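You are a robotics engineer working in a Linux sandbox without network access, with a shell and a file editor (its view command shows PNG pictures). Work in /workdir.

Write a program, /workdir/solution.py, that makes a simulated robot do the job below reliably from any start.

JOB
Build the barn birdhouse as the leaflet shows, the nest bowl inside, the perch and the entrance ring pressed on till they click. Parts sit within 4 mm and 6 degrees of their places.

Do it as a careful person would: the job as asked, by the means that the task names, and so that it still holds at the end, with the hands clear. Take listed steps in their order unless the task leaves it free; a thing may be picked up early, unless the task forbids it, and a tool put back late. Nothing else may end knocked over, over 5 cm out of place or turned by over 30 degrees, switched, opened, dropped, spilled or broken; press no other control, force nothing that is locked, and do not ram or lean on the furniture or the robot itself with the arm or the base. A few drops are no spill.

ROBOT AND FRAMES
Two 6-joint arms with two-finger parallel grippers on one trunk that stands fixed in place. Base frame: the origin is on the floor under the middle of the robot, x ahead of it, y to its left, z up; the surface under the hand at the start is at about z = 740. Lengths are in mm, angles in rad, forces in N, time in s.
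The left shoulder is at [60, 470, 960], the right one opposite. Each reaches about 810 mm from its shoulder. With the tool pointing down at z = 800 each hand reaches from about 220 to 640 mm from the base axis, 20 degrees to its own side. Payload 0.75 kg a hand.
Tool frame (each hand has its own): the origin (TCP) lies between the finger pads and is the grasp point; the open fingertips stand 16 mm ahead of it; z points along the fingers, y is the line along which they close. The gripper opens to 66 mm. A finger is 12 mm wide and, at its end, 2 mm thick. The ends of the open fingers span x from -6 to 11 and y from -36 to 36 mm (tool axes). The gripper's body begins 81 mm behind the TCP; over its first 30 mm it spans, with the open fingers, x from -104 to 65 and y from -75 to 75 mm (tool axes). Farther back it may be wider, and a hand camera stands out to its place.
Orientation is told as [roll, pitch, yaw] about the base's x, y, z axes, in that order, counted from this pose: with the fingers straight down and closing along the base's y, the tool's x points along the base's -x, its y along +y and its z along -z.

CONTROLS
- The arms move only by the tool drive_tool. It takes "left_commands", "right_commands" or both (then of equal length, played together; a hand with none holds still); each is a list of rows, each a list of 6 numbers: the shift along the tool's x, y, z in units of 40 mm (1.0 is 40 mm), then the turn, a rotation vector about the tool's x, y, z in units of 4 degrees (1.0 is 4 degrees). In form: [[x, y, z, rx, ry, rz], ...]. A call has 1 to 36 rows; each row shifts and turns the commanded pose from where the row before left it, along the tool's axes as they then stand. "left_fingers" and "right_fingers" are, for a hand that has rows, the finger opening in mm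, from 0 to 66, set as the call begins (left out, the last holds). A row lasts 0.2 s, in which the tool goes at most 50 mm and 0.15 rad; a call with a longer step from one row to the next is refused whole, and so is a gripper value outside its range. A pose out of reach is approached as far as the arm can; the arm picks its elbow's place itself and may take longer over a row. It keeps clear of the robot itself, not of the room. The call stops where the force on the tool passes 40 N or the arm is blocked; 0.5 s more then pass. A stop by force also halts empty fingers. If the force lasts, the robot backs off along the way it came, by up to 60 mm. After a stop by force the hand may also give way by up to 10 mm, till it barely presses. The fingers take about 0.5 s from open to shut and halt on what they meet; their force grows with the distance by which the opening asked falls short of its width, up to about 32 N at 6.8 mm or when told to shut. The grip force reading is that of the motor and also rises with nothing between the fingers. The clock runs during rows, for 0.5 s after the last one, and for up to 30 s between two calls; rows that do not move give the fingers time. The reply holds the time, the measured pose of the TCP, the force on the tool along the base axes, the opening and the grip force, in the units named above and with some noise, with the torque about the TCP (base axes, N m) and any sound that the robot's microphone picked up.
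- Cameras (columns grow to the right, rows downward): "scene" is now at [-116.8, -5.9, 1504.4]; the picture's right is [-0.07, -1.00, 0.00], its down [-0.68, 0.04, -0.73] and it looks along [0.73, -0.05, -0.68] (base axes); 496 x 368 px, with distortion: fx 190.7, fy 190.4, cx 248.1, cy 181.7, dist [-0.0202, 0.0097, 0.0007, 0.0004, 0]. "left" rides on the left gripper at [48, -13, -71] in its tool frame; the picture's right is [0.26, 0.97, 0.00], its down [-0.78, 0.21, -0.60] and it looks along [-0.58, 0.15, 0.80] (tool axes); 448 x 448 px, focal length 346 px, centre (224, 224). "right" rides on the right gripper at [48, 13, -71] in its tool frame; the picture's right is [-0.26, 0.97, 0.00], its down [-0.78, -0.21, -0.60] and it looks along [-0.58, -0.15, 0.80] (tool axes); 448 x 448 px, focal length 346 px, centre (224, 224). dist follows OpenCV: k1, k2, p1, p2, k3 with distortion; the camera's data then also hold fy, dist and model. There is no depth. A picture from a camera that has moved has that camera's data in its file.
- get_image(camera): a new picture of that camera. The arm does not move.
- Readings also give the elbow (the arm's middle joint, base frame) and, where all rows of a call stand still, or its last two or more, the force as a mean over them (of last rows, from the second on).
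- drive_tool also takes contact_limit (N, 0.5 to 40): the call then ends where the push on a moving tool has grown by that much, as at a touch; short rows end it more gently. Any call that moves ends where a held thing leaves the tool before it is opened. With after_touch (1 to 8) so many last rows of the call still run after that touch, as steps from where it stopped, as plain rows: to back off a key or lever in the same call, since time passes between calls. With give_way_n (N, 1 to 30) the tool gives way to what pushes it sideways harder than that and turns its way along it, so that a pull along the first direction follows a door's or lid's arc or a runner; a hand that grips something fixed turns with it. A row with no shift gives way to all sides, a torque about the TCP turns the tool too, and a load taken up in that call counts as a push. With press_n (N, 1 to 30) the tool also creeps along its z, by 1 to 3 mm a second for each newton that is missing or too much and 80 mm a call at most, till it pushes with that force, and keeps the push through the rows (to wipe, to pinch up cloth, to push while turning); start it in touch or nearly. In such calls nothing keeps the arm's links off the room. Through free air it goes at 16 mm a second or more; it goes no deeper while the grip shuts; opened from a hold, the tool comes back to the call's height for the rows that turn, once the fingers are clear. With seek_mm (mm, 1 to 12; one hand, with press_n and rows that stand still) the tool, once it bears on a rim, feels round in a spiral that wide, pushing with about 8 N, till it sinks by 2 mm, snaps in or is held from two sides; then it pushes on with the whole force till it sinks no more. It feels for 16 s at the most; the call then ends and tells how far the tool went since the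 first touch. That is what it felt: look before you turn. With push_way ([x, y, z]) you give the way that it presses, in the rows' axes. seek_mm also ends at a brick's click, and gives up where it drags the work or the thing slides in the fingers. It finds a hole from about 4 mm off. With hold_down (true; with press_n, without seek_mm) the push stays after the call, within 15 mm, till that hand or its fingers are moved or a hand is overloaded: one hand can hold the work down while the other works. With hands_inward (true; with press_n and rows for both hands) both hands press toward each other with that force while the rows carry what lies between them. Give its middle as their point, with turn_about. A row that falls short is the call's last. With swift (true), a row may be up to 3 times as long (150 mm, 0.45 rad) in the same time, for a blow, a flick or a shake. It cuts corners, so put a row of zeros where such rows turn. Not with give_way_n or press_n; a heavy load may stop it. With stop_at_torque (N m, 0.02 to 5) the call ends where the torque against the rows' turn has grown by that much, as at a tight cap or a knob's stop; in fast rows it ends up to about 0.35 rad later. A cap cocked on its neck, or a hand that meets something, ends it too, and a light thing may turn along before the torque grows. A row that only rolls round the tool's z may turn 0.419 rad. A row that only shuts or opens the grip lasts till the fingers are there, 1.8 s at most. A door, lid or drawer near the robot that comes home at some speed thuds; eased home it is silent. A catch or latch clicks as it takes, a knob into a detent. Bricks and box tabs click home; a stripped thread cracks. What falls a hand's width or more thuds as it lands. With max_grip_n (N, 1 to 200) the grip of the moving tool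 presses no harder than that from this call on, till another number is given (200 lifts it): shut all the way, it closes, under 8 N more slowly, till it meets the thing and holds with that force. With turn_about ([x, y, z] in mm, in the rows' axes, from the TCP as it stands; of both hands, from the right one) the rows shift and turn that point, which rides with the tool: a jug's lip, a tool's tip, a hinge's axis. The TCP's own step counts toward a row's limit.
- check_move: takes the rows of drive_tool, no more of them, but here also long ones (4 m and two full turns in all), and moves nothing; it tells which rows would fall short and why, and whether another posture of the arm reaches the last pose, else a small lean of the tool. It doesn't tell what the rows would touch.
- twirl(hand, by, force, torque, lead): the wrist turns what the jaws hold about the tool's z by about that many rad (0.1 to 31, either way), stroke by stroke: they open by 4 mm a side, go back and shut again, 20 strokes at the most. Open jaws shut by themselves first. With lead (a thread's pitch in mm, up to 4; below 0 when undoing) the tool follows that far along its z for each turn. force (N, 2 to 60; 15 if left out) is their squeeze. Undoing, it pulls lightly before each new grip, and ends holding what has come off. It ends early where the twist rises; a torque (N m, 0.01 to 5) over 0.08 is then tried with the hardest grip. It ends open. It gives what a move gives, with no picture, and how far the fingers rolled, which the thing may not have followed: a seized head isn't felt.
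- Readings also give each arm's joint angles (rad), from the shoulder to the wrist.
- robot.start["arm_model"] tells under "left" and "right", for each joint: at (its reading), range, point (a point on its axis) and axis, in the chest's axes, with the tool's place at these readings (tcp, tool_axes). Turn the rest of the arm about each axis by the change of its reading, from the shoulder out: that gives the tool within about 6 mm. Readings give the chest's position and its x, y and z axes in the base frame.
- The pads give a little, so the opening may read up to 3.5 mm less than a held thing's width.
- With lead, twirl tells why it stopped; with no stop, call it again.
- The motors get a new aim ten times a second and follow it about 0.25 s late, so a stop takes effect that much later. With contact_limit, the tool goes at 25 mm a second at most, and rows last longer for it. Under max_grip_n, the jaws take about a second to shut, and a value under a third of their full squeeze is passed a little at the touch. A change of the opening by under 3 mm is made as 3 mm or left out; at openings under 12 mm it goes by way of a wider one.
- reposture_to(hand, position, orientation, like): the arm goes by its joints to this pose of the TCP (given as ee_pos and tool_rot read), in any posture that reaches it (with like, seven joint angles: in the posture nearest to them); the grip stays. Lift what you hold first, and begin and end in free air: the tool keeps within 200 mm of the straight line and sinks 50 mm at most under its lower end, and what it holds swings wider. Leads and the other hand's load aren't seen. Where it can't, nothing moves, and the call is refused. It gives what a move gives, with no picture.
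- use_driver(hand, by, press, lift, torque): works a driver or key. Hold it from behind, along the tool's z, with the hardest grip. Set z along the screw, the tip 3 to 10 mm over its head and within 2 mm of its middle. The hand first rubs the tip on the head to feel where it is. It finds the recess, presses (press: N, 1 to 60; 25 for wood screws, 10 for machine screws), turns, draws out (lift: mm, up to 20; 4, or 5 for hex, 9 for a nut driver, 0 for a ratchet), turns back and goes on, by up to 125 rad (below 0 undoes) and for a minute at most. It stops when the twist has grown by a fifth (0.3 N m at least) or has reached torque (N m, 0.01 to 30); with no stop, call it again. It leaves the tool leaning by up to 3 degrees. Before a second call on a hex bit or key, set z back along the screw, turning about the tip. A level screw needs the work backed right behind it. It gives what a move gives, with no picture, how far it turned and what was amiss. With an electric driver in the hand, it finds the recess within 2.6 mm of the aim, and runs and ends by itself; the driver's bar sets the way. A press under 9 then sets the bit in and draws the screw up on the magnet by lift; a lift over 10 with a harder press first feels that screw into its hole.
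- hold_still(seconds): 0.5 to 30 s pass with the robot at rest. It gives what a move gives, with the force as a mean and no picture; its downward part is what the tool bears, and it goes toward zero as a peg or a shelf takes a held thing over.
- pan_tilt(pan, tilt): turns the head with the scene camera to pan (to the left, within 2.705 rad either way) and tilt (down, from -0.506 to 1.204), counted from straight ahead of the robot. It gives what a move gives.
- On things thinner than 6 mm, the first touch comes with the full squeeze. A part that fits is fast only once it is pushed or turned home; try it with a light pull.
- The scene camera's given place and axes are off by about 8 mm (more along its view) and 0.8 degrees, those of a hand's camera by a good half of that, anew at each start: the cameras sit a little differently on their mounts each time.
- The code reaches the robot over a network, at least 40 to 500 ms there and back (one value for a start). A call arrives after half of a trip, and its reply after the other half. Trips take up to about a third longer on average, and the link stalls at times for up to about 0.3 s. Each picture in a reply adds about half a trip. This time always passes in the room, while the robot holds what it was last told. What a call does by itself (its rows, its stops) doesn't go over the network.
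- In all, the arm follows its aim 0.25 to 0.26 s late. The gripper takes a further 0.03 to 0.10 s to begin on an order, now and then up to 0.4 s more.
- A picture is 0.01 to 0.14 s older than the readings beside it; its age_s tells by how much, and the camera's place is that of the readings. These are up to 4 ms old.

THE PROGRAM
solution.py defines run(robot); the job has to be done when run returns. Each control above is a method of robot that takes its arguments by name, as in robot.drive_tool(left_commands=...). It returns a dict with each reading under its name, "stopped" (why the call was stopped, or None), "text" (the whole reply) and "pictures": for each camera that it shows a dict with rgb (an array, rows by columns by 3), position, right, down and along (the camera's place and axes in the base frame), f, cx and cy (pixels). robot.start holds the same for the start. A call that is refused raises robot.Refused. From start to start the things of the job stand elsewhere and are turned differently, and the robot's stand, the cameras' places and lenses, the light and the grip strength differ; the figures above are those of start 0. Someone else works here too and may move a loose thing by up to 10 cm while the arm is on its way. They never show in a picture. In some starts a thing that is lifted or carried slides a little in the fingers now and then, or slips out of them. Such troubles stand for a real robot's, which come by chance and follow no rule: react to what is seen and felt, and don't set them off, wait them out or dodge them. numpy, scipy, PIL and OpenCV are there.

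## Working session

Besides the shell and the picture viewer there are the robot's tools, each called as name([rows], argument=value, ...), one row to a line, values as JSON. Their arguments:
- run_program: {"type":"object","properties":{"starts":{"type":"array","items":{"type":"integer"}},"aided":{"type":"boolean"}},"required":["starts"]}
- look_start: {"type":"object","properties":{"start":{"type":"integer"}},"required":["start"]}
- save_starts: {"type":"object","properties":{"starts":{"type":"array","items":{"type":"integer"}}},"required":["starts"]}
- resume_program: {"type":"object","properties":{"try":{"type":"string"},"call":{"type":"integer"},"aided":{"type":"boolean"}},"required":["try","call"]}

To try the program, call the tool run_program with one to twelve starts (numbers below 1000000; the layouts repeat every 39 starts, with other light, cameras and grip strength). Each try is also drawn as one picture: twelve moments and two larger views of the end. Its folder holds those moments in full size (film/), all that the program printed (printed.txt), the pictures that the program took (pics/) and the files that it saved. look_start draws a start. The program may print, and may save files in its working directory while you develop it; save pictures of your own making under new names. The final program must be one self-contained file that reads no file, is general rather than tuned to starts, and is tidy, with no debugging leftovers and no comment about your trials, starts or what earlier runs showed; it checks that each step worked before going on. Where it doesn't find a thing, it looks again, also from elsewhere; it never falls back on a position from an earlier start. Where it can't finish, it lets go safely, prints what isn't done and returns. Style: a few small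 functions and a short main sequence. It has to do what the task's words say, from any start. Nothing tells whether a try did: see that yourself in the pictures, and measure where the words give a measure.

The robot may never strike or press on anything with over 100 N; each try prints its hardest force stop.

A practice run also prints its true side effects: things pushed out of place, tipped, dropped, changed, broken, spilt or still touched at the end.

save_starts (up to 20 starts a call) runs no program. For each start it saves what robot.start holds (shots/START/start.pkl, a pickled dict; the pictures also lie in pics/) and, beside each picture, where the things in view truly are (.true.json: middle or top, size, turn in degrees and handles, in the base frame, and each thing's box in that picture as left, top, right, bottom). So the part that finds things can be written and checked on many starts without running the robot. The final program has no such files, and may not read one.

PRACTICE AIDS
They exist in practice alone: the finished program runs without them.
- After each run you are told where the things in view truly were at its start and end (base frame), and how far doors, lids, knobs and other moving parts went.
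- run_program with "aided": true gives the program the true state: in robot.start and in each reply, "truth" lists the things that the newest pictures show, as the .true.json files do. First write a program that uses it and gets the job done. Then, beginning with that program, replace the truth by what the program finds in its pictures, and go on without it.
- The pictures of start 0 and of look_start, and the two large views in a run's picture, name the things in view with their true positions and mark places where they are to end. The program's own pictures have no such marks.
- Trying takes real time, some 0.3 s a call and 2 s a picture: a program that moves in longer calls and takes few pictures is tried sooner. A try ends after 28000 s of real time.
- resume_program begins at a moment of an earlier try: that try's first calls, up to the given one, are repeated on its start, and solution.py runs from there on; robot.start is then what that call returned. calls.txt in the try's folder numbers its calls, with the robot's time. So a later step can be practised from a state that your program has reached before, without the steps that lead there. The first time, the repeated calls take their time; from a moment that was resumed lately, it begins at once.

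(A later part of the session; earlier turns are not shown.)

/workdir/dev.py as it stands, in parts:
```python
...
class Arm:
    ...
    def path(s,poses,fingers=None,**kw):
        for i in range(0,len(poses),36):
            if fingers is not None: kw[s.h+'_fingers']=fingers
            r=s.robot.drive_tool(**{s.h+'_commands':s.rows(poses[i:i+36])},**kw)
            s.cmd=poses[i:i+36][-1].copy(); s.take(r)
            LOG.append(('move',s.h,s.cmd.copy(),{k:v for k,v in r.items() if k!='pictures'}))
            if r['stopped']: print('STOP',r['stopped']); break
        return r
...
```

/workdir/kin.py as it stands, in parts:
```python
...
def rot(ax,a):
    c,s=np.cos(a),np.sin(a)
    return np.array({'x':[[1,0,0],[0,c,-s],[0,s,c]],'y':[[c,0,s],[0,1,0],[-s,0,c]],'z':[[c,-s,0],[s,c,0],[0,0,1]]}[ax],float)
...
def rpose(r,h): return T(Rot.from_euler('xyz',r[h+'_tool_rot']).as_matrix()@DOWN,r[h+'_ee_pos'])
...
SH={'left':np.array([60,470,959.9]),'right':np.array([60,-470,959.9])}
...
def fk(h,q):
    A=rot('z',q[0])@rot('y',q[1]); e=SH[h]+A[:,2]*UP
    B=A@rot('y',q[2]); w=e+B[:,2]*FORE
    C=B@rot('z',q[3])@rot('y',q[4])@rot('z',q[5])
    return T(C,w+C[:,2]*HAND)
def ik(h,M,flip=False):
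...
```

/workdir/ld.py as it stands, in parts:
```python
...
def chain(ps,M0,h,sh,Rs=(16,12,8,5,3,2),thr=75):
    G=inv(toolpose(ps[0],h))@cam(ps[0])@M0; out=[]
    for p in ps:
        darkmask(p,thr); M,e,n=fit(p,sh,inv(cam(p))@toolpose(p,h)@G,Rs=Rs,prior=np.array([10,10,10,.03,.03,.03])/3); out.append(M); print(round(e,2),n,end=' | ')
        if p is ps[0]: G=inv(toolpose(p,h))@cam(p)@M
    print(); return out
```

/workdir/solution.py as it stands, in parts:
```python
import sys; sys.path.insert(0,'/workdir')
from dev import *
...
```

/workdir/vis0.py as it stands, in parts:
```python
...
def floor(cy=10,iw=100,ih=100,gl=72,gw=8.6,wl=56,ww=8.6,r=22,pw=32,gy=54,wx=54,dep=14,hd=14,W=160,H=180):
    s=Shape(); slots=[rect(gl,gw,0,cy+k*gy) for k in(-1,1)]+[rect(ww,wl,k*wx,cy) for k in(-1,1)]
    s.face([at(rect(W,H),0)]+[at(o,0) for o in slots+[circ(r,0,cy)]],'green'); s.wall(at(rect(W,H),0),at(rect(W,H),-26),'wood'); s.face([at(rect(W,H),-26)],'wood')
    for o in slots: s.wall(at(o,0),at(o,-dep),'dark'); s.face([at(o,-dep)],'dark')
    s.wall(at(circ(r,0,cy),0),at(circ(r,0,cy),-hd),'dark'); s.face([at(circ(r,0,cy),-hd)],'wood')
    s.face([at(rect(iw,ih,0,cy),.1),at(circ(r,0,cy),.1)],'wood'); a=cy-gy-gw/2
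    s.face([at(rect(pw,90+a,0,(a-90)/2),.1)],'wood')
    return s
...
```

```bash
mkdir -p /workdir/src; cd /workdir/src; cat > s1_geometry.py <<'E'
"""Builds the barn birdhouse with two arms and their hand cameras."""
import itertools

import cv2
import numpy as np
from scipy.spatial.transform import Rotation

# ---------------------------------------------------------------- geometry

EYE = np.eye(4)
X, Y, Z = np.eye(3)
norm = np.linalg.norm
inv = np.linalg.inv


class Trouble(Exception):
    """A step did not work out."""


def pose(turn=np.eye(3), place=(0, 0, 0)):
    out = np.eye(4)
    out[:3, :3], out[:3, 3] = turn, place
    return out


def shift(*place):
    return pose(place=np.hstack(place))


def spin(axis, degrees):
    return pose(Rotation.from_rotvec(np.radians(degrees) * unit(axis)).as_matrix())


def unit(vector):
    return np.asarray(vector, float) / (norm(vector, axis=-1, keepdims=True) + 1e-12)


def carry(frame, points):
    return np.asarray(points, float) @ frame[:3, :3].T + frame[:3, 3]


def to_pose(twist):
    return pose(cv2.Rodrigues(np.array(twist[3:], float))[0], twist[:3])


def to_twist(frame):
    return np.r_[frame[:3, 3], Rotation.from_matrix(frame[:3, :3]).as_rotvec()]


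def about(point, motion):
    return shift(point) @ motion @ shift(-np.asarray(point, float))


def adjoint(frame):
    """Maps a small motion given in the frame to the same motion in its parent."""
    turn = frame[:3, :3]
    return np.block([[turn, np.cross(frame[:3, 3], turn.T).T], [np.zeros((3, 3)), turn]])


def gap(first, second):
    """Distance (mm) and angle (degrees) between two poses."""
    twist = to_twist(inv(first) @ second)
    return norm(twist[:3]), np.degrees(norm(twist[3:]))


def between(first, second, share):
    return first @ to_pose(to_twist(inv(first) @ second) * share)


def spread(mm, degrees):
    """Covariance of a pose from its standard deviations."""
    return np.diag(np.r_[np.ones(3) * mm, np.ones(3) * np.radians(degrees)] ** 2)

E
cat > s2_shapes.py <<'E'

# ---------------------------------------------------------------- the kit's shapes

UPRIGHT = spin(X, 90)
SLOPE = 30
EAVE = np.array([58, 105.4])
UPHILL = np.array([-np.cos(np.radians(SLOPE)), np.sin(np.radians(SLOPE))])
OUTWARD = np.array([UPHILL[1], -UPHILL[0]])
NOTCH, HOLE, PEG, TAB = 123.5, 88.3, 46.3, 12.6


def rect(width, height, x=0, y=0):
    return np.array([[-1, -1], [1, -1], [1, 1], [-1, 1]]) * [width / 2, height / 2] + [x, y]


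def circle(radius, x=0, y=0, corners=28):
    angle = np.arange(corners) * 2 * np.pi / corners
    return np.c_[x + radius * np.cos(angle), y + radius * np.sin(angle)]


def mirrored(half):
    return np.vstack([half, (np.array(half) * [-1, 1])[::-1]])


def level(outline, z):
    return np.c_[outline, np.full(len(outline), float(z))]


class Shape:
    """Painted faces and sampled edges for the cameras, boxes for clearance."""

    def __init__(self, *boxes):
        self.faces, self.edges = [], np.zeros((0, 3, 3))
        self.boxes = np.array(boxes, float).reshape(-1, 2, 3)

    def edge(self, start, end, facing=np.zeros(3)):
        count = max(1, round(norm(end - start) / 2))
        points = start + np.outer((np.arange(count) + .5) / count, end - start)
        rows = np.stack(np.broadcast_arrays(points, unit(end - start), facing), 1)
        self.edges = np.concatenate([self.edges, rows])

    def face(self, outline, z, paint, frame=EYE, holes=(), lines=True):
        loops = [carry(frame, level(loop, z)) for loop in [outline, *holes]]
        self.faces.append((loops, paint))
        for loop in loops if lines else ():
            for start, end in zip(loop, np.roll(loop, -1, 0)):
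                self.edge(start, end)
        return self

    def skirt(self, low, high, paint, frame=EYE):
        low, high = carry(frame, low), carry(frame, high)
        for i in range(len(low)):
            self.faces.append(([np.array([low[i - 1], low[i], high[i], high[i - 1]])], paint))
            before, after = unit(low[i - 1] - low[i - 2]), unit(low[i] - low[i - 1])
            rounded = before @ after > .9
            facing = unit(np.cross(before + after, high[i - 1] - low[i - 1]))
            self.edge(low[i - 1], high[i - 1], facing * rounded)
        return self

    def prism(self, outline, z0, z1, paint, side=None, frame=EYE, holes=(), ends=((), ())):
        self.face(outline, z0, paint, frame, [*holes, *ends[0]])
        self.face(outline, z1, paint, frame, [*holes, *ends[1]])
        for loop in [outline, *holes]:
            self.skirt(level(loop, z0), level(loop, z1), side or paint, frame)
        return self

    def pit(self, outline, z0, z1, paint):
        return self.skirt(level(outline, z0), level(outline, z1), paint).face(outline, z1, paint)

    def decal(self, outline, paint, layer=1, holes=()):
        for side in (-1, 1):
            self.face(outline, side * (4 + .03 * layer), paint, UPRIGHT, holes)
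        return self

    def hull(self):
        """Points on the boxes' surfaces, to test the clearance of a carried part."""
        grids = [itertools.product(*[np.linspace(a, b, 2 + int((b - a) / 14)) for a, b in box.T])
                 for box in self.boxes]
        return np.array(list(itertools.chain(*grids)))


def floor_shape():
    slots = [rect(72.7, 8.7, 0, s * 54) for s in (-1, 1)] + [rect(8.7, 56.7, s * 54) for s in (-1, 1)]
    shape = Shape([(-80, -100, -26), (80, 80, 0)])
    lawn, seat = rect(160, 180, 0, -10), circle(22.6)
    shape.face(lawn, 0, "green", holes=slots + [seat]).pit(lawn, 0, -26, "wood")
    for slot in slots:
        shape.pit(slot, 0, -13, "shade")
    shape.pit(seat, 0, -13.5, "wood").face(rect(100, 100), .03, "wood", holes=[seat])
    return shape.face(rect(32, 41.6, 0, -79.2), .03, "wood")


def wall_shape():
    outline = mirrored([(27, -TAB), (28, 1 - TAB), (28, 0), (49.5, 0), (49.5, 103.5)])
    shape = Shape([(-49.5, -4, 0), (49.5, 4, 103.5)], [(-28, -4, -TAB), (28, 4, 0)])
    shape.prism(outline, -4, 4, "red", "white", UPRIGHT).decal(rect(35, 35, 0, 60.4), "white")
    for a in (-1, 1):
        shape.decal(rect(4.2, 103.5, a * 47.4, 51.75), "white")
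        for b in (-1, 1):
            shape.decal(rect(14, 14, a * 8, 60.4 + b * 8), "navy", 2)
    return shape


def gable_shape(front):
    roof = [(0, 0), (17, 0), (17, 10), (18, 11), (31.7, 11), (32.7, 10), (32.7, 0), (58.3, 0)]
    half = [(35, -TAB), (36, 1 - TAB), (36, 0), (58, 0)]
    half += [EAVE + s * UPHILL + h * OUTWARD for s, h in roof] + [(7.5, NOTCH)]
    boxes = [[(-58, -4, 0), (58, 4, 108)], [(-36, -4, -TAB), (36, 4, 0)], [(-48, -4, 108), (48, 4, NOTCH)],
             [(7.5, -4, NOTCH), (40, 4, 133)], [(-40, -4, NOTCH), (-7.5, 4, 133)]]
    if front:
        boxes += [[(-16, -10, HOLE - 16), (16, -4, HOLE + 16)], [(-3, -13, PEG - 3), (3, -4, PEG + 3)]]
    holes = [circle(14, 0, HOLE)] if front else []
    shape = Shape(*boxes).prism(mirrored(half), -4, 4, "red", "white", UPRIGHT, holes)
    for side in (-1, 1):
        shape.decal(rect(4.6, 104, side * 55.7, 52), "white")
    if front:
        shape.prism(circle(17.1, 0, HOLE), 4.03, 10, "wood", frame=UPRIGHT, holes=holes)
        shape.prism(circle(3, 0, PEG, 16), 4.03, 12.8, "wood", frame=UPRIGHT)
    return shape


def panel_shape():
    holes = [rect(9.7, 16.3, side * 54.2, 4.2) for side in (-1, 1)]
    return Shape([(-76, -4, -37), (76, 4, 37)]).prism(rect(152, 74), -4, 4, "navy", None, UPRIGHT, holes)


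def beam_shape():
    shape = Shape([(-7, -76, 0), (7, 76, 25)], [(-7, -49, -4), (7, 49, 0)], [(-5, -5, 25), (5, 5, 35)])
    shape.prism(rect(14, 152), 0, 25, "white").pit(rect(14, 98), 0, -4, "white")
    return shape.prism(rect(10, 10), 25.03, 35, "wood")


def cupola_shape():
    socket = rect(10.8, 10.8)
    shape = Shape([(-14, -14, 0), (14, 14, 28)], [(-5, -5, 28), (5, 5, 35)])
    shape.prism(rect(28, 28), 0, 28, "white", ends=([socket], [])).pit(socket, 0, 11, "shade")
    return shape.prism(rect(10, 10), 28.03, 35, "wood")


def hat_shape():
    socket, slot = rect(10.6, 10.6), rect(12.8, 6.6)
    shape = Shape([(-19, -19, 0), (19, 19, 7.5)], [(-13, -13, 7.5), (13, 13, 23.5)])
    shape.prism(rect(38, 38), 0, 7.5, "teal", ends=([socket], [])).pit(socket, 0, 7.5, "deep")
    shape.prism(rect(26, 26), 7.53, 23.5, "teal", ends=([], [slot]))
    return shape.pit(slot, 23.5, 10.5, "deep")


def vane_shape():
    outline = [(4.2, -12.7), (6, -10.9), (6, 0), (9, 0), (9, 3.7), (7, 6.7), (16.5, 14.8), (17.8, 29),
               (23.6, 31.7), (16.7, 40.3), (11.5, 40.5), (7, 33), (4.2, 23.5), (-6, 24), (-13, 33),
               (-17.5, 38.7), (-25.4, 32.5), (-23.7, 18.3), (-14.8, 13.4), (-7, 6.7), (-9, 3.7), (-9, 0),
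               (-6, 0), (-6, -10.9), (-4.2, -12.7)]
    shape = Shape([(-25, -3, 13), (23, 3, 40)], [(-9, -3, 0), (9, 3, 13)], [(-6, -3, -12.7), (6, 3, 0)])
    return shape.prism(np.array(outline), -3, 3, "yellow", frame=UPRIGHT)


def ring_shape():
    shape = Shape([(-24, -10, -6), (24, 10, 6)], [(-10, -24, -6), (10, 24, 6)], [(-18, -18, -6), (18, 18, 6)])
    return shape.prism(circle(24), -6, 6, "white", holes=[circle(17.3)])


def perch_shape():
    rim, socket, cap = circle(6.5, corners=20), circle(3.3, corners=16), circle(5, corners=20)
    shape = Shape([(-6, -6, -18), (6, 6, 18)]).face(rim, -18, "yellow", holes=[socket])
    shape.skirt(level(rim, -18), level(rim, 16.5), "yellow").pit(socket, -18, -8, "ochre")
    return shape.skirt(level(rim, 16.5), level(cap, 18), "yellow").face(cap, 18, "yellow")


def bowl_shape():
    foot, rim, mouth = circle(22), circle(26.5), circle(24)
    shape = Shape([(-26, -12, 13), (26, 12, 34)], [(-12, -26, 13), (12, 26, 34)], [(-20, -20, 0), (20, 20, 34)])
    shape.pit(foot, 13, 0, "brown").skirt(level(foot, 13), level(rim, 34), "brown")
    return shape.face(rim, 34, "brown", holes=[mouth])


def fingers_shape(opening):
    """Both fingers in the tool's frame, as solid wedges."""
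    shape = Shape()
    for side in (-1, 1):
        tip, root = [[(x, side * (opening / 2 + out), z) for x, out in ((a, inner), (b, inner), (b, outer), (a, outer))]
                     for a, b, inner, outer, z in FINGER]
        shape.skirt(tip, root, "black").face(np.array(tip)[:, :2], 16, "black")
    return shape


FINGER = [(-4, 8, 0, 2, 16), (-13, 29, 0, 15, -35)]
E
cat > s3_vision.py <<'E'

# ---------------------------------------------------------------- pictures

# Mean and spread of a paint's log brightness, log(red / green) and log(blue / green).
PAINTS = {
    "any": ((4.6, .18, -.27), (.9, .5, .5)),
    "board": ((4.8, .21, -.29), (.35, .05, .06)),
    "table": ((5.15, .15, -.26), (.3, .05, .06)),
    "wood": ((4.9, .21, -.34), (.45, .07, .12)),
    "white": ((5.1, .08, -.14), (.5, .06, .07)),
    "red": ((4.1, 1.05, -.4), (.45, .3, .2)),
    "green": ((4.4, -.5, -.78), (.45, .17, .2)),
    "teal": ((4.2, -.8, -.03), (.5, .33, .13)),
    "deep": ((3.5, -.5, -.05), (.4, .4, .15)),
    "yellow": ((4.4, .38, -1.3), (.45, .15, .38)),
    "ochre": ((3.7, .4, -.9), (.4, .2, .4)),
    "brown": ((3.7, .35, -.42), (.45, .15, .2)),
    "navy": ((3.8, .06, .02), (.4, .12, .13)),
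    "shade": ((3.9, .05, -.42), (.5, .3, .2)),
    "black": ((3.5, .1, -.12), (.35, .09, .1)),
}
PAINT = {name: i for i, name in enumerate(PAINTS)}
MEAN, SPREAD = np.array(list(PAINTS.values()), np.float32).transpose(1, 0, 2)


def likeness(tint, paint):
    return np.exp(-.25 * (((tint - MEAN[paint]) / SPREAD[paint]) ** 2).sum(-1))


class Picture:
    """A camera's picture with its lens and the colour features."""

    def __init__(self, data, cast):
        self.rgb = data["rgb"]
        self.size = np.array(self.rgb.shape[1::-1])
        self.focal, self.centre = data["f"], np.array([data["cx"], data["cy"]]) - .5
        axes = np.c_[data["right"], data["down"], data["along"]]
        self.told = pose(Rotation.from_matrix(axes).as_matrix(), data["position"])
        self.light = ((self.rgb / 255) ** 2.2).astype(np.float32)
        red, green, blue = cv2.split(cv2.GaussianBlur(self.rgb.astype(np.float32), (0, 0), .7) + 8)
        self.tint = np.log(np.dstack([(red + green + blue) / 3, red / green, blue / green])) - np.float32(cast)

    def project(self, points):
        return points[..., :2] / np.maximum(points[..., 2:], 3) * self.focal + self.centre

    def rays(self, pixels):
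        flat = (np.asarray(pixels, float) - self.centre) / self.focal
        return np.concatenate([flat, np.ones_like(flat[..., :1])], -1)

    def inside(self, pixels, margin):
        return ((pixels > margin) & (pixels < self.size - 1 - margin)).all(-1)

    def render(self, items, onto=None):
        """Nearness (1 / depth) and paint of each pixel for shapes posed in the camera's frame."""
        near, paints = np.zeros((2, *self.size[::-1]), np.float32) if onto is None else np.array(onto)
        for shape, frame in items:
            for loops, paint in shape.faces:
                loops = [carry(frame, loop) for loop in loops]
                depths, pixels = loops[0][:, 2], [self.project(loop) for loop in loops]
                low = np.maximum(np.floor(pixels[0].min(0)), 0).astype(int)
                high = np.minimum(np.ceil(pixels[0].max(0)) + 1, self.size).astype(int)
                if depths.max() < 5 or (high <= low).any():
                    continue
                moment = loops[0].T @ np.roll(loops[0], -1, 0)
                normal = (moment - moment.T)[[1, 2, 0], [2, 0, 1]]
                normal /= normal @ loops[0][0] + 1e-9
                mask = np.zeros((high - low)[::-1], np.uint8)
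                cv2.fillPoly(mask, [np.int32((loop - low) * 16) for loop in pixels], 1, shift=4)
                u, v = [(np.arange(low[k], high[k]) - self.centre[k]) * normal[k] / self.focal for k in (0, 1)]
                value = np.clip(u + v[:, None] + normal[2], 1 / depths.max(), 1 / max(depths.min(), 5))
                window = np.s_[low[1]:high[1], low[0]:high[0]]
                front = (mask > 0) & (value > near[window])
                near[window][front], paints[window][front] = value[front], PAINT[paint]
        return near, paints


def sample(image, pixels, way=cv2.INTER_LINEAR):
    pixels = pixels.astype(np.float32)
    return cv2.remap(image, pixels[..., 0], pixels[..., 1], way, borderMode=cv2.BORDER_REPLICATE)


class Outline:
    """The visible edges of a posed shape, and how well the picture bears them out nearby."""

    def __init__(self, picture, shape, frame, backdrop, most=360):
        near, paints = picture.render([(shape, frame)], backdrop)
        points, along, facing = shape.edges.transpose(1, 0, 2)
        seen = carry(frame, points)
        pixels = picture.project(seen)
        tangent = picture.project(carry(frame, points + along * .1)) - pixels
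        farthest = sample(cv2.erode(near, np.ones((3, 3))), pixels[None], cv2.INTER_NEAREST)[0]
        keep = (seen[:, 2] > 20) & picture.inside(pixels, 4) & (farthest * (seen[:, 2] - .7) < 1)
        keep &= np.abs((facing @ frame[:3, :3].T * unit(seen)).sum(1)) < .12
        keep &= norm(tangent, axis=1) * seen[:, 2] > .025 * picture.focal
        keep = np.flatnonzero(keep)
        keep = keep[::1 + len(keep) // most]
        self.picture, self.count = picture, len(keep)
        self.points, self.pixels, self.depth = points[keep], pixels[keep], seen[keep, 2]
        self.normal = unit(tangent[keep])[:, ::-1] * [-1, 1]
        if self.count:
            sides = self.pixels[:, None] + self.normal[:, None] * np.array([[-2.2], [2.2]])
            self.sides = sample(paints, sides, cv2.INTER_NEAREST).astype(int)
        across = (np.c_[self.normal, -(self.normal * picture.rays(self.pixels)[:, :2]).sum(1)]
                  * picture.focal / self.depth[:, None]) @ frame[:3, :3]
        self.slope = np.c_[across, np.cross(self.points, across)]

    def scan(self, reach):
        """Scores half-pixel steps across every edge sample."""
        self.steps = np.arange(-reach - 2.5, reach + 2.51, .5)
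        line = self.pixels[:, None] + self.normal[:, None] * self.steps[:, None]
        aside = self.normal[:, None, ::-1] * [1, -1]
        light = sum(sample(self.picture.light, line + k * aside, cv2.INTER_CUBIC) for k in (-1, 0, 1)) / 3
        tint = sample(self.picture.tint, line)
        self.steps = self.steps[5:-5]
        self.rise = norm(light[:, 6:-4] - light[:, 4:-6], axis=2)
        contrast = self.rise / (norm(light[:, 5:-5], axis=2) + .03)
        left, right = self.sides[:, :1], self.sides[:, 1:]
        before, after = tint[:, :-10], tint[:, 10:]
        fits = (likeness(before, left) + .1) * (likeness(after, right) + .1)
        swapped = likeness(before, right) * likeness(after, left)
        self.score = np.tanh(contrast / .12) ** 2 * fits ** .5 * fits / (fits + swapped * (left != right))
        peak = np.zeros_like(self.rise, bool)
        peak[:, 1:-1] = (self.rise[:, 1:-1] >= self.rise[:, 2:]) & (self.rise[:, 1:-1] > self.rise[:, :-2])
        self.score *= peak

    def support(self, offsets, blur):
        """Mean score of each row of pixel offsets, forgiving errors of about blur pixels."""
        soft = self.score.copy()
        for k in range(1, min(int(5 * blur), len(self.steps) - 1) + 1):
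            fade = np.exp(-.5 * (k / 2 / blur) ** 2)
            soft[:, k:] = np.maximum(soft[:, k:], self.score[:, :-k] * fade)
            soft[:, :-k] = np.maximum(soft[:, :-k], self.score[:, k:] * fade)
        index = np.clip(np.rint((offsets - self.steps[0]) * 2).astype(int), 0, len(self.steps) - 1)
        return soft[np.arange(self.count), index].mean(-1)

    def nearest(self, offsets, blur):
        """Offset and score of the best edge near the expected offset of every sample."""
        rows = np.arange(self.count)
        weighed = self.score * np.exp(-.5 * ((self.steps - offsets[:, None]) / blur) ** 2)
        best = np.clip(weighed.argmax(1), 1, len(self.steps) - 2)
        a, b, c = [self.rise[rows, best + k] for k in (-1, 0, 1)]
        fine = np.clip(.25 * (a - c) / np.minimum(a - 2 * b + c, -1e-9), -.25, .25)
        return self.steps[best] + fine, self.score[rows, best]


def search(outline, mean, cover, rng):
    """The likeliest small motion of the shape, by sampling ever more narrowly."""
    centre, width, penalty = mean, cover * 1.3, inv(cover) * .6 / min(outline.count, 120)
    for _ in range(6):
        draws = rng.multivariate_normal(centre, width, 700, method="eigh")
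        blur = np.sqrt(np.mean(((outline.slope @ width) * outline.slope).sum(1)))
        value = outline.support(draws @ outline.slope.T, np.clip(blur * .35, .7, 4))
        value -= (((draws - mean) @ penalty) * (draws - mean)).sum(1) * .25
        best = draws[np.argsort(-value)[:25]]
        centre, width = best[:12].mean(0), np.cov(best.T) * .9 + width * .08
        if blur < 1.5:
            break
    return centre


def polish(outline, twist, mean, cover):
    """Least squares on the nearest edges. Gives the motion and the picture's share of the equations."""
    error = np.hypot(.35, .17 * outline.picture.focal / outline.depth)
    for blur in (2, 1.5, 1, 1):
        found, score = outline.nearest(outline.slope @ twist, blur)
        miss = (found - outline.slope @ twist) / (error * blur * 1.2)
        weight = np.minimum(score * 2, 1) / (1 + miss ** 2) ** 2
        scaled = outline.slope.T * weight / error ** 2 / max(1, weight.sum() / 40)
        matrix, vector = scaled @ outline.slope, scaled @ found
        twist = np.linalg.solve(matrix + inv(cover), vector + inv(cover) @ mean)
    telling = np.where(outline.sides[:, 0] == outline.sides[:, 1], .3, 1)
    return twist, matrix, vector, (score * np.exp(-.25 * miss ** 2)) @ telling / telling.sum()


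class Fit:
    """A shape's pose in the camera's frame, refined on the picture from an uncertain guess."""

    def __init__(self, picture, shape, guess, cover, backdrop, seed=0):
        self.frame, self.quality, self.count, self.surprise = guess, 0, 0, 0
        rng, width = np.random.default_rng(seed), cover
        for turn in range(3):
            outline = Outline(picture, shape, self.frame, backdrop)
            self.count = outline.count
            if outline.count < 8:
                self.quality = 0
                return
            doubt = np.sqrt(((outline.slope @ width) * outline.slope).sum(1))
            outline.scan(int(np.clip(np.percentile(doubt, 90) * 3 + 3, 4, 40)))
            mean = to_twist(inv(self.frame) @ guess)
            twist = search(outline, np.zeros(6), width, rng) if doubt.mean() > .8 else np.zeros(6)
            twist, self.matrix, vector, self.quality = polish(outline, twist, mean, cover)
            self.vector = vector - self.matrix @ twist
            self.frame = self.frame @ to_pose(twist)
            moved = np.abs(outline.slope @ twist).mean()
            width = inv(inv(cover) + self.matrix / (1 + moved ** 2 * 4))
            if moved < .7:
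                break
        offset = to_twist(inv(guess) @ self.frame)
        self.surprise = np.sqrt(offset @ inv(cover) @ offset)
E
cat > ../build.py <<'E'
import glob
src=''.join(open(f).read().rstrip('\n')+'\n\n' for f in sorted(glob.glob('/workdir/src/s*.py'))).rstrip('\n')+'\n'
open('/workdir/bird.py','w').write(src)
E
cat > ../dv.py <<'E'
"""dev views"""
import sys,os,pickle,json,time,glob
sys.path.insert(0,'/workdir')
import build
from bird import *
np.set_printoptions(precision=2,suppress=True,linewidth=190)
def draw(pic,items,k=2,crop=None,back=None,rot=True,col=(255,255,0),step=1):
    im=cv2.resize(pic.rgb[...,::-1],None,fx=k,fy=k,interpolation=cv2.INTER_CUBIC); back=pic.render(items,back)
    for sh,M in items:
        o=Outline(pic,sh,M,back,most=9999)
        for u in o.pixels[::step]: cv2.circle(im,tuple(np.int32(((u+.5)*k-.5)*16)),int(6*min(k,2)),col,-1,shift=4)
    if crop is not None: im=im[int(crop[1]*k):int(crop[3]*k),int(crop[0]*k):int(crop[2]*k)]
    return np.ascontiguousarray(im[::-1,::-1]) if rot else im
def montage(ims,cols,out='/workdir/v/a.png'):
    h=max(i.shape[0] for i in ims);w=max(i.shape[1] for i in ims); o=np.zeros((-(-len(ims)//cols)*h,cols*w,3),np.uint8)
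    for k,i in enumerate(ims): o[k//cols*h:k//cols*h+i.shape[0],k%cols*w:k%cols*w+i.shape[1]]=i
    cv2.imwrite(out,o)
def label(im,s): cv2.putText(im,str(s),(4,14),0,.45,(0,0,0),3); cv2.putText(im,str(s),(4,14),0,.45,(255,255,255),1); return im
E
cd ..; python3 - <<'E'
import pickle
s=pickle.load(open('shots/1/start.pkl','rb'))
for k,v in s.items():
    if k=='pictures':
        for c,p in v.items(): print(c,{a:b for a,b in p.items() if a!='rgb'})
    elif k not in('text','arm_model','truth'): print(k,v)
E
```

```text
stopped None
time 0.0
left_ee_pos [373.9, 187.9, 998.4]
left_tool_rot [0.009, 0.008, -0.002]
left_ft_force [-0.5, -1.4, -0.4]
left_moment [-0.01, 0.01, -0.02]
left_gripper_width 65.9
left_gripper_force 0.1
left_joint angles [0.733, 0.234, 0.0, 1.471, 0.0, 1.45, 0.731]
left_elbow [155.0, 384.9, 1238.1]
right_ee_pos [325.6, -139.1, 1008.9]
right_tool_rot [-0.01, 0.009, 0.0]
right_ft_force [0.0, 0.1, 0.0]
right_moment [0.0, 0.02, -0.02]
right_gripper_width 65.9
right_gripper_force 0.1
right_joint angles [0.894, 0.237, 0.0, 1.429, 0.0, 1.489, 0.894]
right_elbow [140.0, -369.9, 1238.0]
chest position [-0.1, -0.1, 960.0]
chest axes [[1.0, 0.0, 0.0], [0.0, 1.0, 0.0], [0.0, 0.0, 1.0]]
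head pan, tilt [-0.246, 0.763]
scene {'position': array([-119.8,  -21.9, 1503.7]), 'right': array([-0.2437, -0.9698,  0.    ]), 'down': array([-0.67  ,  0.1684, -0.723 ]), 'along': array([ 0.7012, -0.1762, -0.6909]), 'f': 211.5, 'cx': 248.1, 'cy': 181.7, 'fy': 211.1, 'dist': array([-0.0202,  0.0097,  0.0007,  0.0004,  0.    ]), 'model': 'radial', 'age_s': 0.038}
right {'position': array([ 278.9, -125.5, 1078.7]), 'right': array([ 0.2546,  0.967 , -0.0122]), 'down': array([ 0.781 , -0.1982,  0.5922]), 'along': array([ 0.5703, -0.1603, -0.8056]), 'f': 345.8, 'cx': 224.0, 'cy': 224.0, 'age_s': 0.029}
left {'position': array([ 325.8,  174.3, 1069.3]), 'right': array([-0.2559,  0.9667,  0.0114]), 'down': array([0.7808, 0.1997, 0.592 ]), 'along': array([ 0.57  ,  0.1604, -0.8058]), 'f': 345.8, 'cx': 224.0, 'cy': 224.0, 'age_s': 0.036}
```

```bash
cd /workdir; cat > t1.py <<'E'
from dv import *
FL=floor_shape()
for run in ['009_start1','009_start33']:
    L=pickle.load(open(f'runs/{run}/log.pkl','rb'))
    fl=L[0][1]; W=shift(np.array(fl['centre'])+[0,0,13])@spin(Z,fl['yaw'])@shift(0,10,0)
    out=[];ims=[];prev={}
    t0=time.time()
    for i,l in enumerate(L):
        if l[0]=='move': prev[l[1]]=l[3]
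        if l[0]!='pic': continue
        h=l[1]; p=Picture(l[2],0); r=prev[h]
        import kin
        tool=kin.rpose(r,h); back=p.render([(fingers_shape(r[h+'_gripper_width']),inv(p.told)@tool)])
        G=inv(p.told)@W
        best=None
        g=(likeness(p.tint,PAINT['green'])>.4).astype(np.float32); m=(p.render([(FL,G)])[1]==PAINT['green']).astype(np.float32)
        m=m*2-cv2.dilate(m,np.ones((15,15)))
        cc=cv2.matchTemplate(cv2.copyMakeBorder(g,70,70,70,70,0),m,cv2.TM_CCORR); dy,dx=np.array(np.unravel_index(cc.argmax(),cc.shape))-70
        c=p.project(G[:3,3]); a,b=unit(p.rays(c)),unit(p.rays(c+[dx,dy])); G=to_pose(np.r_[0,0,0,np.cross(a,b)])@G
        f=Fit(p,FL,G,spread(6,2.5),back)
        print(h,dx,dy,f.count,round(f.quality,2),round(f.surprise,1),np.sqrt(np.diag(inv(f.matrix+1e-9*np.eye(6))))*[1,1,1,57,57,57]) if f.quality<.45 or len(out)<3 else 0
        out.append(dict(h=h,told=p.told,tool=tool,frame=f.frame,matrix=f.matrix,quality=f.quality,width=r[h+'_gripper_width'],i=i))
        if len(out)%6==1: ims.append(label(draw(p,[(FL,f.frame)],1,back=back),round(f.quality,2)))
    print(time.time()-t0,np.array([o['quality'] for o in out]))
    pickle.dump((W,out),open(f'v/{run}.pkl','wb'))
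montage(ims[:6],3)
E
python3 t1.py
```

```text
right -14 -4 320 0.79 0.8 [0.11 0.1  0.24 0.3  0.33 0.09]
right -3 11 334 0.79 1.5 [0.09 0.1  0.27 0.27 0.25 0.09]
right -14 1 299 0.7 1.2 [0.13 0.12 0.48 0.38 0.39 0.11]
6.3594958782196045 [0.79 0.79 0.7  0.67 0.74 0.76 0.56 0.61 0.6  0.76 0.75 0.79 0.62 0.77 0.65 0.7  0.77 0.78 0.71 0.69 0.69 0.79 0.63 0.59 0.61 0.76 0.69 0.62 0.72 0.71 0.7  0.73 0.66 0.74 0.7  0.64 0.75
 0.7  0.64 0.7  0.68 0.72 0.69 0.68 0.7  0.66 0.69 0.71]
right 9 -11 301 0.77 0.9 [0.13 0.13 0.53 0.34 0.44 0.11]
right -7 11 289 0.71 0.8 [0.1  0.1  0.32 0.27 0.24 0.09]
right 6 11 322 0.72 1.6 [0.1  0.1  0.33 0.26 0.31 0.09]
5.733886241912842 [0.77 0.71 0.72 0.75 0.74 0.79 0.8  0.66 0.63 0.6  0.69 0.72 0.6  0.79 0.73 0.65 0.67 0.64 0.8  0.68 0.67 0.73 0.59 0.69 0.76 0.65 0.64 0.63 0.76 0.72 0.71 0.63 0.58 0.66 0.61 0.64 0.67
 0.69 0.59 0.59 0.68 0.58 0.64 0.56 0.69 0.55 0.58 0.65]
```

View /workdir/v/a.png

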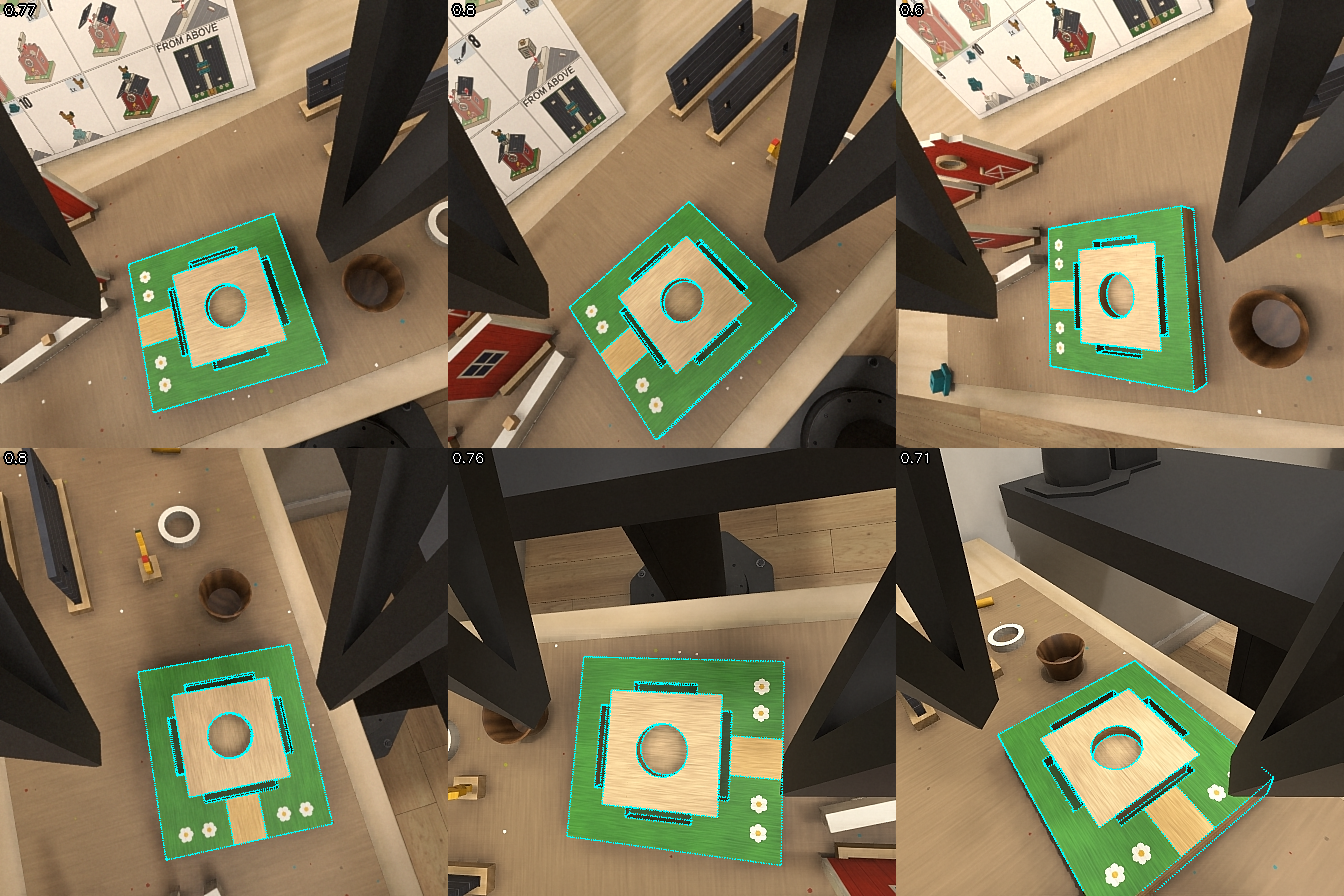

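```bash
cd /workdir; cat > t1.py <<'E'
from dv import *
import kin
from scipy.optimize import least_squares
def frames(h,q):
    A=kin.rot('z',q[0]); B=A@kin.rot('y',q[1]); e=kin.SH[h]+B[:,2]*kin.UP; C=B@kin.rot('y',q[2]); w=e+C[:,2]*kin.FORE
    D=C@kin.rot('z',q[3]); E=D@kin.rot('y',q[4]); F=E@kin.rot('z',q[5])
    return np.array([Z,A[:,1],A[:,1],C[:,2],D[:,1],E[:,2]]),np.array([kin.SH[h],kin.SH[h],e,w,w,w]),e,w,F
def torque(h,q):
    ax,pt,e,w,F=frames(h,q); s=kin.SH[h]
    m=[(.79,s+(e-s)*.7,1),(.32,e+(w-e)*.35,2),(.41,e+(w-e)*.83,3),(.115,w+F[:,2]*47,4),(.42+.17,w+F@[-25,0,105],5)]
    return np.array([sum(ax[j]@np.cross(c-pt[j],[0,0,-9.81e-3*k]) for k,c,l in m if l>=j) for j in range(6)])
for run in ['009_start1','009_start33']:
  W,out=pickle.load(open(f'v/{run}.pkl','rb')); L=pickle.load(open(f'runs/{run}/log.pkl','rb'))
  for h in('left','right'):
    O=[o for o in out if o['h']==h]
    Mt=np.mean([inv(o['tool'])@o['told'] for o in O],0); Mt=pose(Rotation.from_matrix(Mt[:3,:3]).as_matrix(),Mt[:3,3])
    last=None
    for o in O:
        o['q']=kin.ik(h,o['told']@inv(Mt))[0]; o['tau']=torque(h,o['q']); o['L']=np.linalg.cholesky(o['matrix']).T
        o['dir']=np.sign(o['q']-last) if last is not None else np.zeros(6); last=o['q']
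    def model(terms):
        def feats(o):
            F=dict(off=np.eye(6)*.03,sag=np.diag(o['tau'])*.02,sgn=np.diag(np.tanh(o['tau']/.02))*.01,gain=np.diag(o['q'])*.01,dir=np.diag(o['dir'])*.01,sin=np.hstack([np.diag(np.sin(o['q'])),np.diag(np.cos(o['q']))])*.01)
            return np.hstack([F[t] for t in terms])
        Fs=[feats(o) for o in O]; n=Fs[0].shape[1]
        def res(x,white=True):
            Wn=W@to_pose(np.r_[x[:2],x[2]*.3,0,0,x[3]*.01]); M=Mt@to_pose(x[4:10]*[4,4,4,.01,.01,.01]); B=about(kin.SH[h],to_pose(x[10:16]*([2,2,2,.005,.005,.005] if 'base' in extra else 0)))
            r=[]
            for o,F in zip(O,Fs):
                C=B@kin.fk(h,o['q']+F@x[16:])@M; d=to_twist(inv(o['frame'])@inv(C)@Wn)
                r.append(o['L']@d if white else d)
            return np.r_[np.ravel(r),x] if white else np.array(r)
        s=least_squares(res,np.zeros(16+n)); r=res(s.x,False)
        print(run,h,terms,extra,'chi',np.sqrt(np.mean(s.fun[:-len(s.x)]**2)).round(2),'rms',r.std(0)*[1,1,1,57,57,57]); return s.x
    for terms,extra in [(['off'],''),(['off','sag'],''),(['off','sgn'],''),(['off','gain'],''),(['off','dir'],''),(['off','sin'],''),(['off'],'base'),(['off','sag','sgn'],''),(['off','sag','sgn','dir'],'')]:
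        x=model(terms)
    print('   mount',x[4:10]*[4,4,4,.57,.57,.57],'off',x[16:22]*30,'sag',x[22:28]*20,'sgn',x[28:34]*10,'dir',x[34:40]*10)
E
time python3 t1.py
```

```text
009_start1 left ['off']  chi 1.02 rms [0.19 0.11 0.22 0.12 0.16 0.04]
009_start1 left ['off', 'sag']  chi 1.01 rms [0.18 0.11 0.22 0.13 0.15 0.04]
009_start1 left ['off', 'sgn']  chi 1.0 rms [0.19 0.11 0.22 0.12 0.16 0.04]
009_start1 left ['off', 'gain']  chi 0.96 rms [0.17 0.11 0.19 0.13 0.13 0.04]
009_start1 left ['off', 'dir']  chi 0.94 rms [0.17 0.1  0.23 0.12 0.15 0.03]
009_start1 left ['off', 'sin']  chi 0.9 rms [0.15 0.11 0.2  0.12 0.11 0.05]
009_start1 left ['off'] base chi 0.97 rms [0.18 0.11 0.22 0.1  0.15 0.04]
009_start1 left ['off', 'sag', 'sgn']  chi 0.98 rms [0.18 0.1  0.22 0.12 0.15 0.05]
009_start1 left ['off', 'sag', 'sgn', 'dir']  chi 0.88 rms [0.16 0.1  0.24 0.12 0.14 0.04]
   mount [ 4.5  -3.75 -0.07 -0.25  0.16  0.4 ] off [-17.51   1.09  -7.49  24.09 -29.73  47.69] sag [  0.     0.07   0.62  -2.49  -1.23 -22.49] sgn [-0.    0.12 -0.83  0.23  1.89  1.59] dir [-0.09 -0.12 -0.16 -0.23 -0.05 -0.37]
009_start1 right ['off']  chi 1.0 rms [0.18 0.14 0.26 0.11 0.1  0.05]
009_start1 right ['off', 'sag']  chi 0.94 rms [0.15 0.13 0.22 0.1  0.09 0.07]
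009_start1 right ['off', 'sgn']  chi 0.96 rms [0.17 0.13 0.24 0.11 0.1  0.06]
009_start1 right ['off', 'gain']  chi 0.95 rms [0.17 0.13 0.26 0.11 0.1  0.06]
009_start1 right ['off', 'dir']  chi 0.96 rms [0.17 0.13 0.26 0.1  0.1  0.05]
009_start1 right ['off', 'sin']  chi 0.93 rms [0.16 0.14 0.25 0.1  0.09 0.06]
009_start1 right ['off'] base chi 0.97 rms [0.17 0.14 0.23 0.1  0.08 0.05]
009_start1 right ['off', 'sag', 'sgn']  chi 0.92 rms [0.14 0.13 0.22 0.1  0.09 0.07]
009_start1 right ['off', 'sag', 'sgn', 'dir']  chi 0.89 rms [0.14 0.12 0.22 0.1  0.08 0.06]
   mount [ 0.63  0.59 -4.68  0.13  0.41  0.23] off [  0.44   0.61  -6.7   15.67 -16.9   -7.44] sag [ -0.     0.11   0.4    2.41   2.43 -18.39] sgn [ 0.    0.07 -0.74  0.12  0.09  0.32] dir [ 0.06  0.01  0.22 -0.03  0.18  0.03]
009_start33 left ['off']  chi 0.83 rms [0.1  0.13 0.21 0.13 0.15 0.04]
009_start33 left ['off', 'sag']  chi 0.8 rms [0.09 0.13 0.22 0.14 0.14 0.04]
009_start33 left ['off', 'sgn']  chi 0.81 rms [0.09 0.13 0.21 0.13 0.14 0.04]
009_start33 left ['off', 'gain']  chi 0.81 rms [0.1  0.13 0.22 0.13 0.14 0.04]
009_start33 left ['off', 'dir']  chi 0.77 rms [0.1  0.11 0.22 0.12 0.14 0.04]
009_start33 left ['off', 'sin']  chi 0.78 rms [0.09 0.13 0.24 0.14 0.14 0.04]
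009_start33 left ['off'] base chi 0.82 rms [0.1  0.13 0.21 0.14 0.14 0.04]
009_start33 left ['off', 'sag', 'sgn']  chi 0.79 rms [0.08 0.13 0.22 0.13 0.14 0.04]
009_start33 left ['off', 'sag', 'sgn', 'dir']  chi 0.73 rms [0.08 0.12 0.22 0.12 0.13 0.04]
   mount [-3.44  4.84  5.39 -0.08 -0.16 -0.24] off [  3.01  -1.38  -4.88 -20.   -10.29 -25.05] sag [-0.    0.1   1.5   0.96 -2.99  5.46] sgn [ 0.   -0.15 -0.55  0.16  0.2  -0.15] dir [ 0.06  0.    0.03  0.01  0.16 -0.46]
009_start33 right ['off']  chi 1.11 rms [0.14 0.15 0.3  0.19 0.13 0.08]
009_start33 right ['off', 'sag']  chi 1.09 rms [0.13 0.13 0.26 0.2  0.14 0.07]
009_start33 right ['off', 'sgn']  chi 1.09 rms [0.13 0.15 0.29 0.18 0.13 0.07]
009_start33 right ['off', 'gain']  chi 1.06 rms [0.13 0.14 0.3  0.18 0.12 0.07]
009_start33 right ['off', 'dir']  chi 1.09 rms [0.13 0.15 0.3  0.19 0.13 0.08]
009_start33 right ['off', 'sin']  chi 0.99 rms [0.13 0.15 0.3  0.18 0.12 0.06]
009_start33 right ['off'] base chi 0.99 rms [0.13 0.15 0.29 0.16 0.11 0.07]
009_start33 right ['off', 'sag', 'sgn']  chi 1.07 rms [0.12 0.14 0.26 0.19 0.13 0.07]
009_start33 right ['off', 'sag', 'sgn', 'dir']  chi 1.05 rms [0.12 0.14 0.27 0.2  0.13 0.07]
   mount [-2.31 -0.32 -4.89 -0.03 -0.26 -0.23] off [ 13.94   4.39   5.96 -46.74  -4.08 -11.17] sag [-0.   -0.08 -0.19 -2.24 -0.11 -3.47] sgn [ 0.    0.49  0.67  0.19 -0.23 -0.33] dir [ 0.03  0.02 -0.03 -0.03 -0.01  0.39]
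real	0m28.338s
user	0m29.699s
sys	0m0.351s
```

```bash
cd /workdir
cat > t1.py <<'E'
from dv import *
import kin
from scipy.optimize import least_squares
cams=[]
for run in ['009_start1','009_start33']:
  W,out=pickle.load(open(f'v/{run}.pkl','rb')); L=pickle.load(open(f'runs/{run}/log.pkl','rb'))
  for h in('left','right'):
    O=[o for o in out if o['h']==h]
    Mt=np.mean([inv(o['tool'])@o['told'] for o in O],0); Mt=pose(Rotation.from_matrix(Mt[:3,:3]).as_matrix(),Mt[:3,3])
    for o in O: o['q']=kin.ik(h,o['told']@inv(Mt))[0]; o['L']=np.linalg.cholesky(o['matrix']).T
    def res(x):
        Wn=W@to_pose(np.r_[x[:2],x[2]*.3,0,0,x[3]*.01]); M=Mt@to_pose(x[4:10]*[4,4,4,.007,.007,.007])
        return np.r_[np.ravel([o['L']@to_twist(inv(o['frame'])@inv(kin.fk(h,o['q']+x[10:]*.03)@M)@Wn) for o in O]),x]
    x=least_squares(res,np.zeros(16)).x; M=Mt@to_pose(x[4:10]*[4,4,4,.007,.007,.007])
    ims={w:np.median([L[o['i']][2]['rgb'] for o in O if abs(o['width']-w)<2],0).astype(np.uint8) for w in(66,40)}
    ims={w:np.percentile([L[o['i']][2]['rgb'] for o in O if abs(o['width']-w)<2],75,0).astype(np.uint8) for w in(66,40)}
    cams.append((h,M,ims,L[O[0]['i']][2])); print(Mt.round(3)[:3],[o['width'] for o in O[:4]])
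pickle.dump(cams,open('v/cams.pkl','wb'))
o=[]
for h,M,ims,d in cams[2:]:
    for w in(66,40):
        p=Picture({**d,'rgb':(255*(ims[w]/255)**.6).astype(np.uint8)},0); o.append(draw(p,[(fingers_shape(w),inv(M))],1.5))
montage(o,2)
E
time python3 t1.py
```

```text
[[  0.26  -0.78  -0.58  48.77]
 [  0.97   0.21   0.15 -12.84]
 [  0.    -0.6    0.8  -70.4 ]] [65.9, 65.9, 65.9, 40.1]
[[ -0.26  -0.78  -0.58  47.41]
 [  0.97  -0.2   -0.15  12.77]
 [  0.    -0.6    0.8  -69.47]] [65.9, 65.9, 65.9, 40.1]
[[  0.26  -0.78  -0.58  48.76]
 [  0.97   0.2    0.15 -12.83]
 [ -0.    -0.6    0.8  -70.39]] [66.0, 66.0, 66.0, 40.0]
[[ -0.26  -0.78  -0.58  47.38]
 [  0.97  -0.2   -0.15  12.84]
 [ -0.    -0.6    0.8  -69.45]] [66.0, 66.0, 66.0, 40.0]
real	0m5.253s
user	0m5.042s
sys	0m0.298s
```

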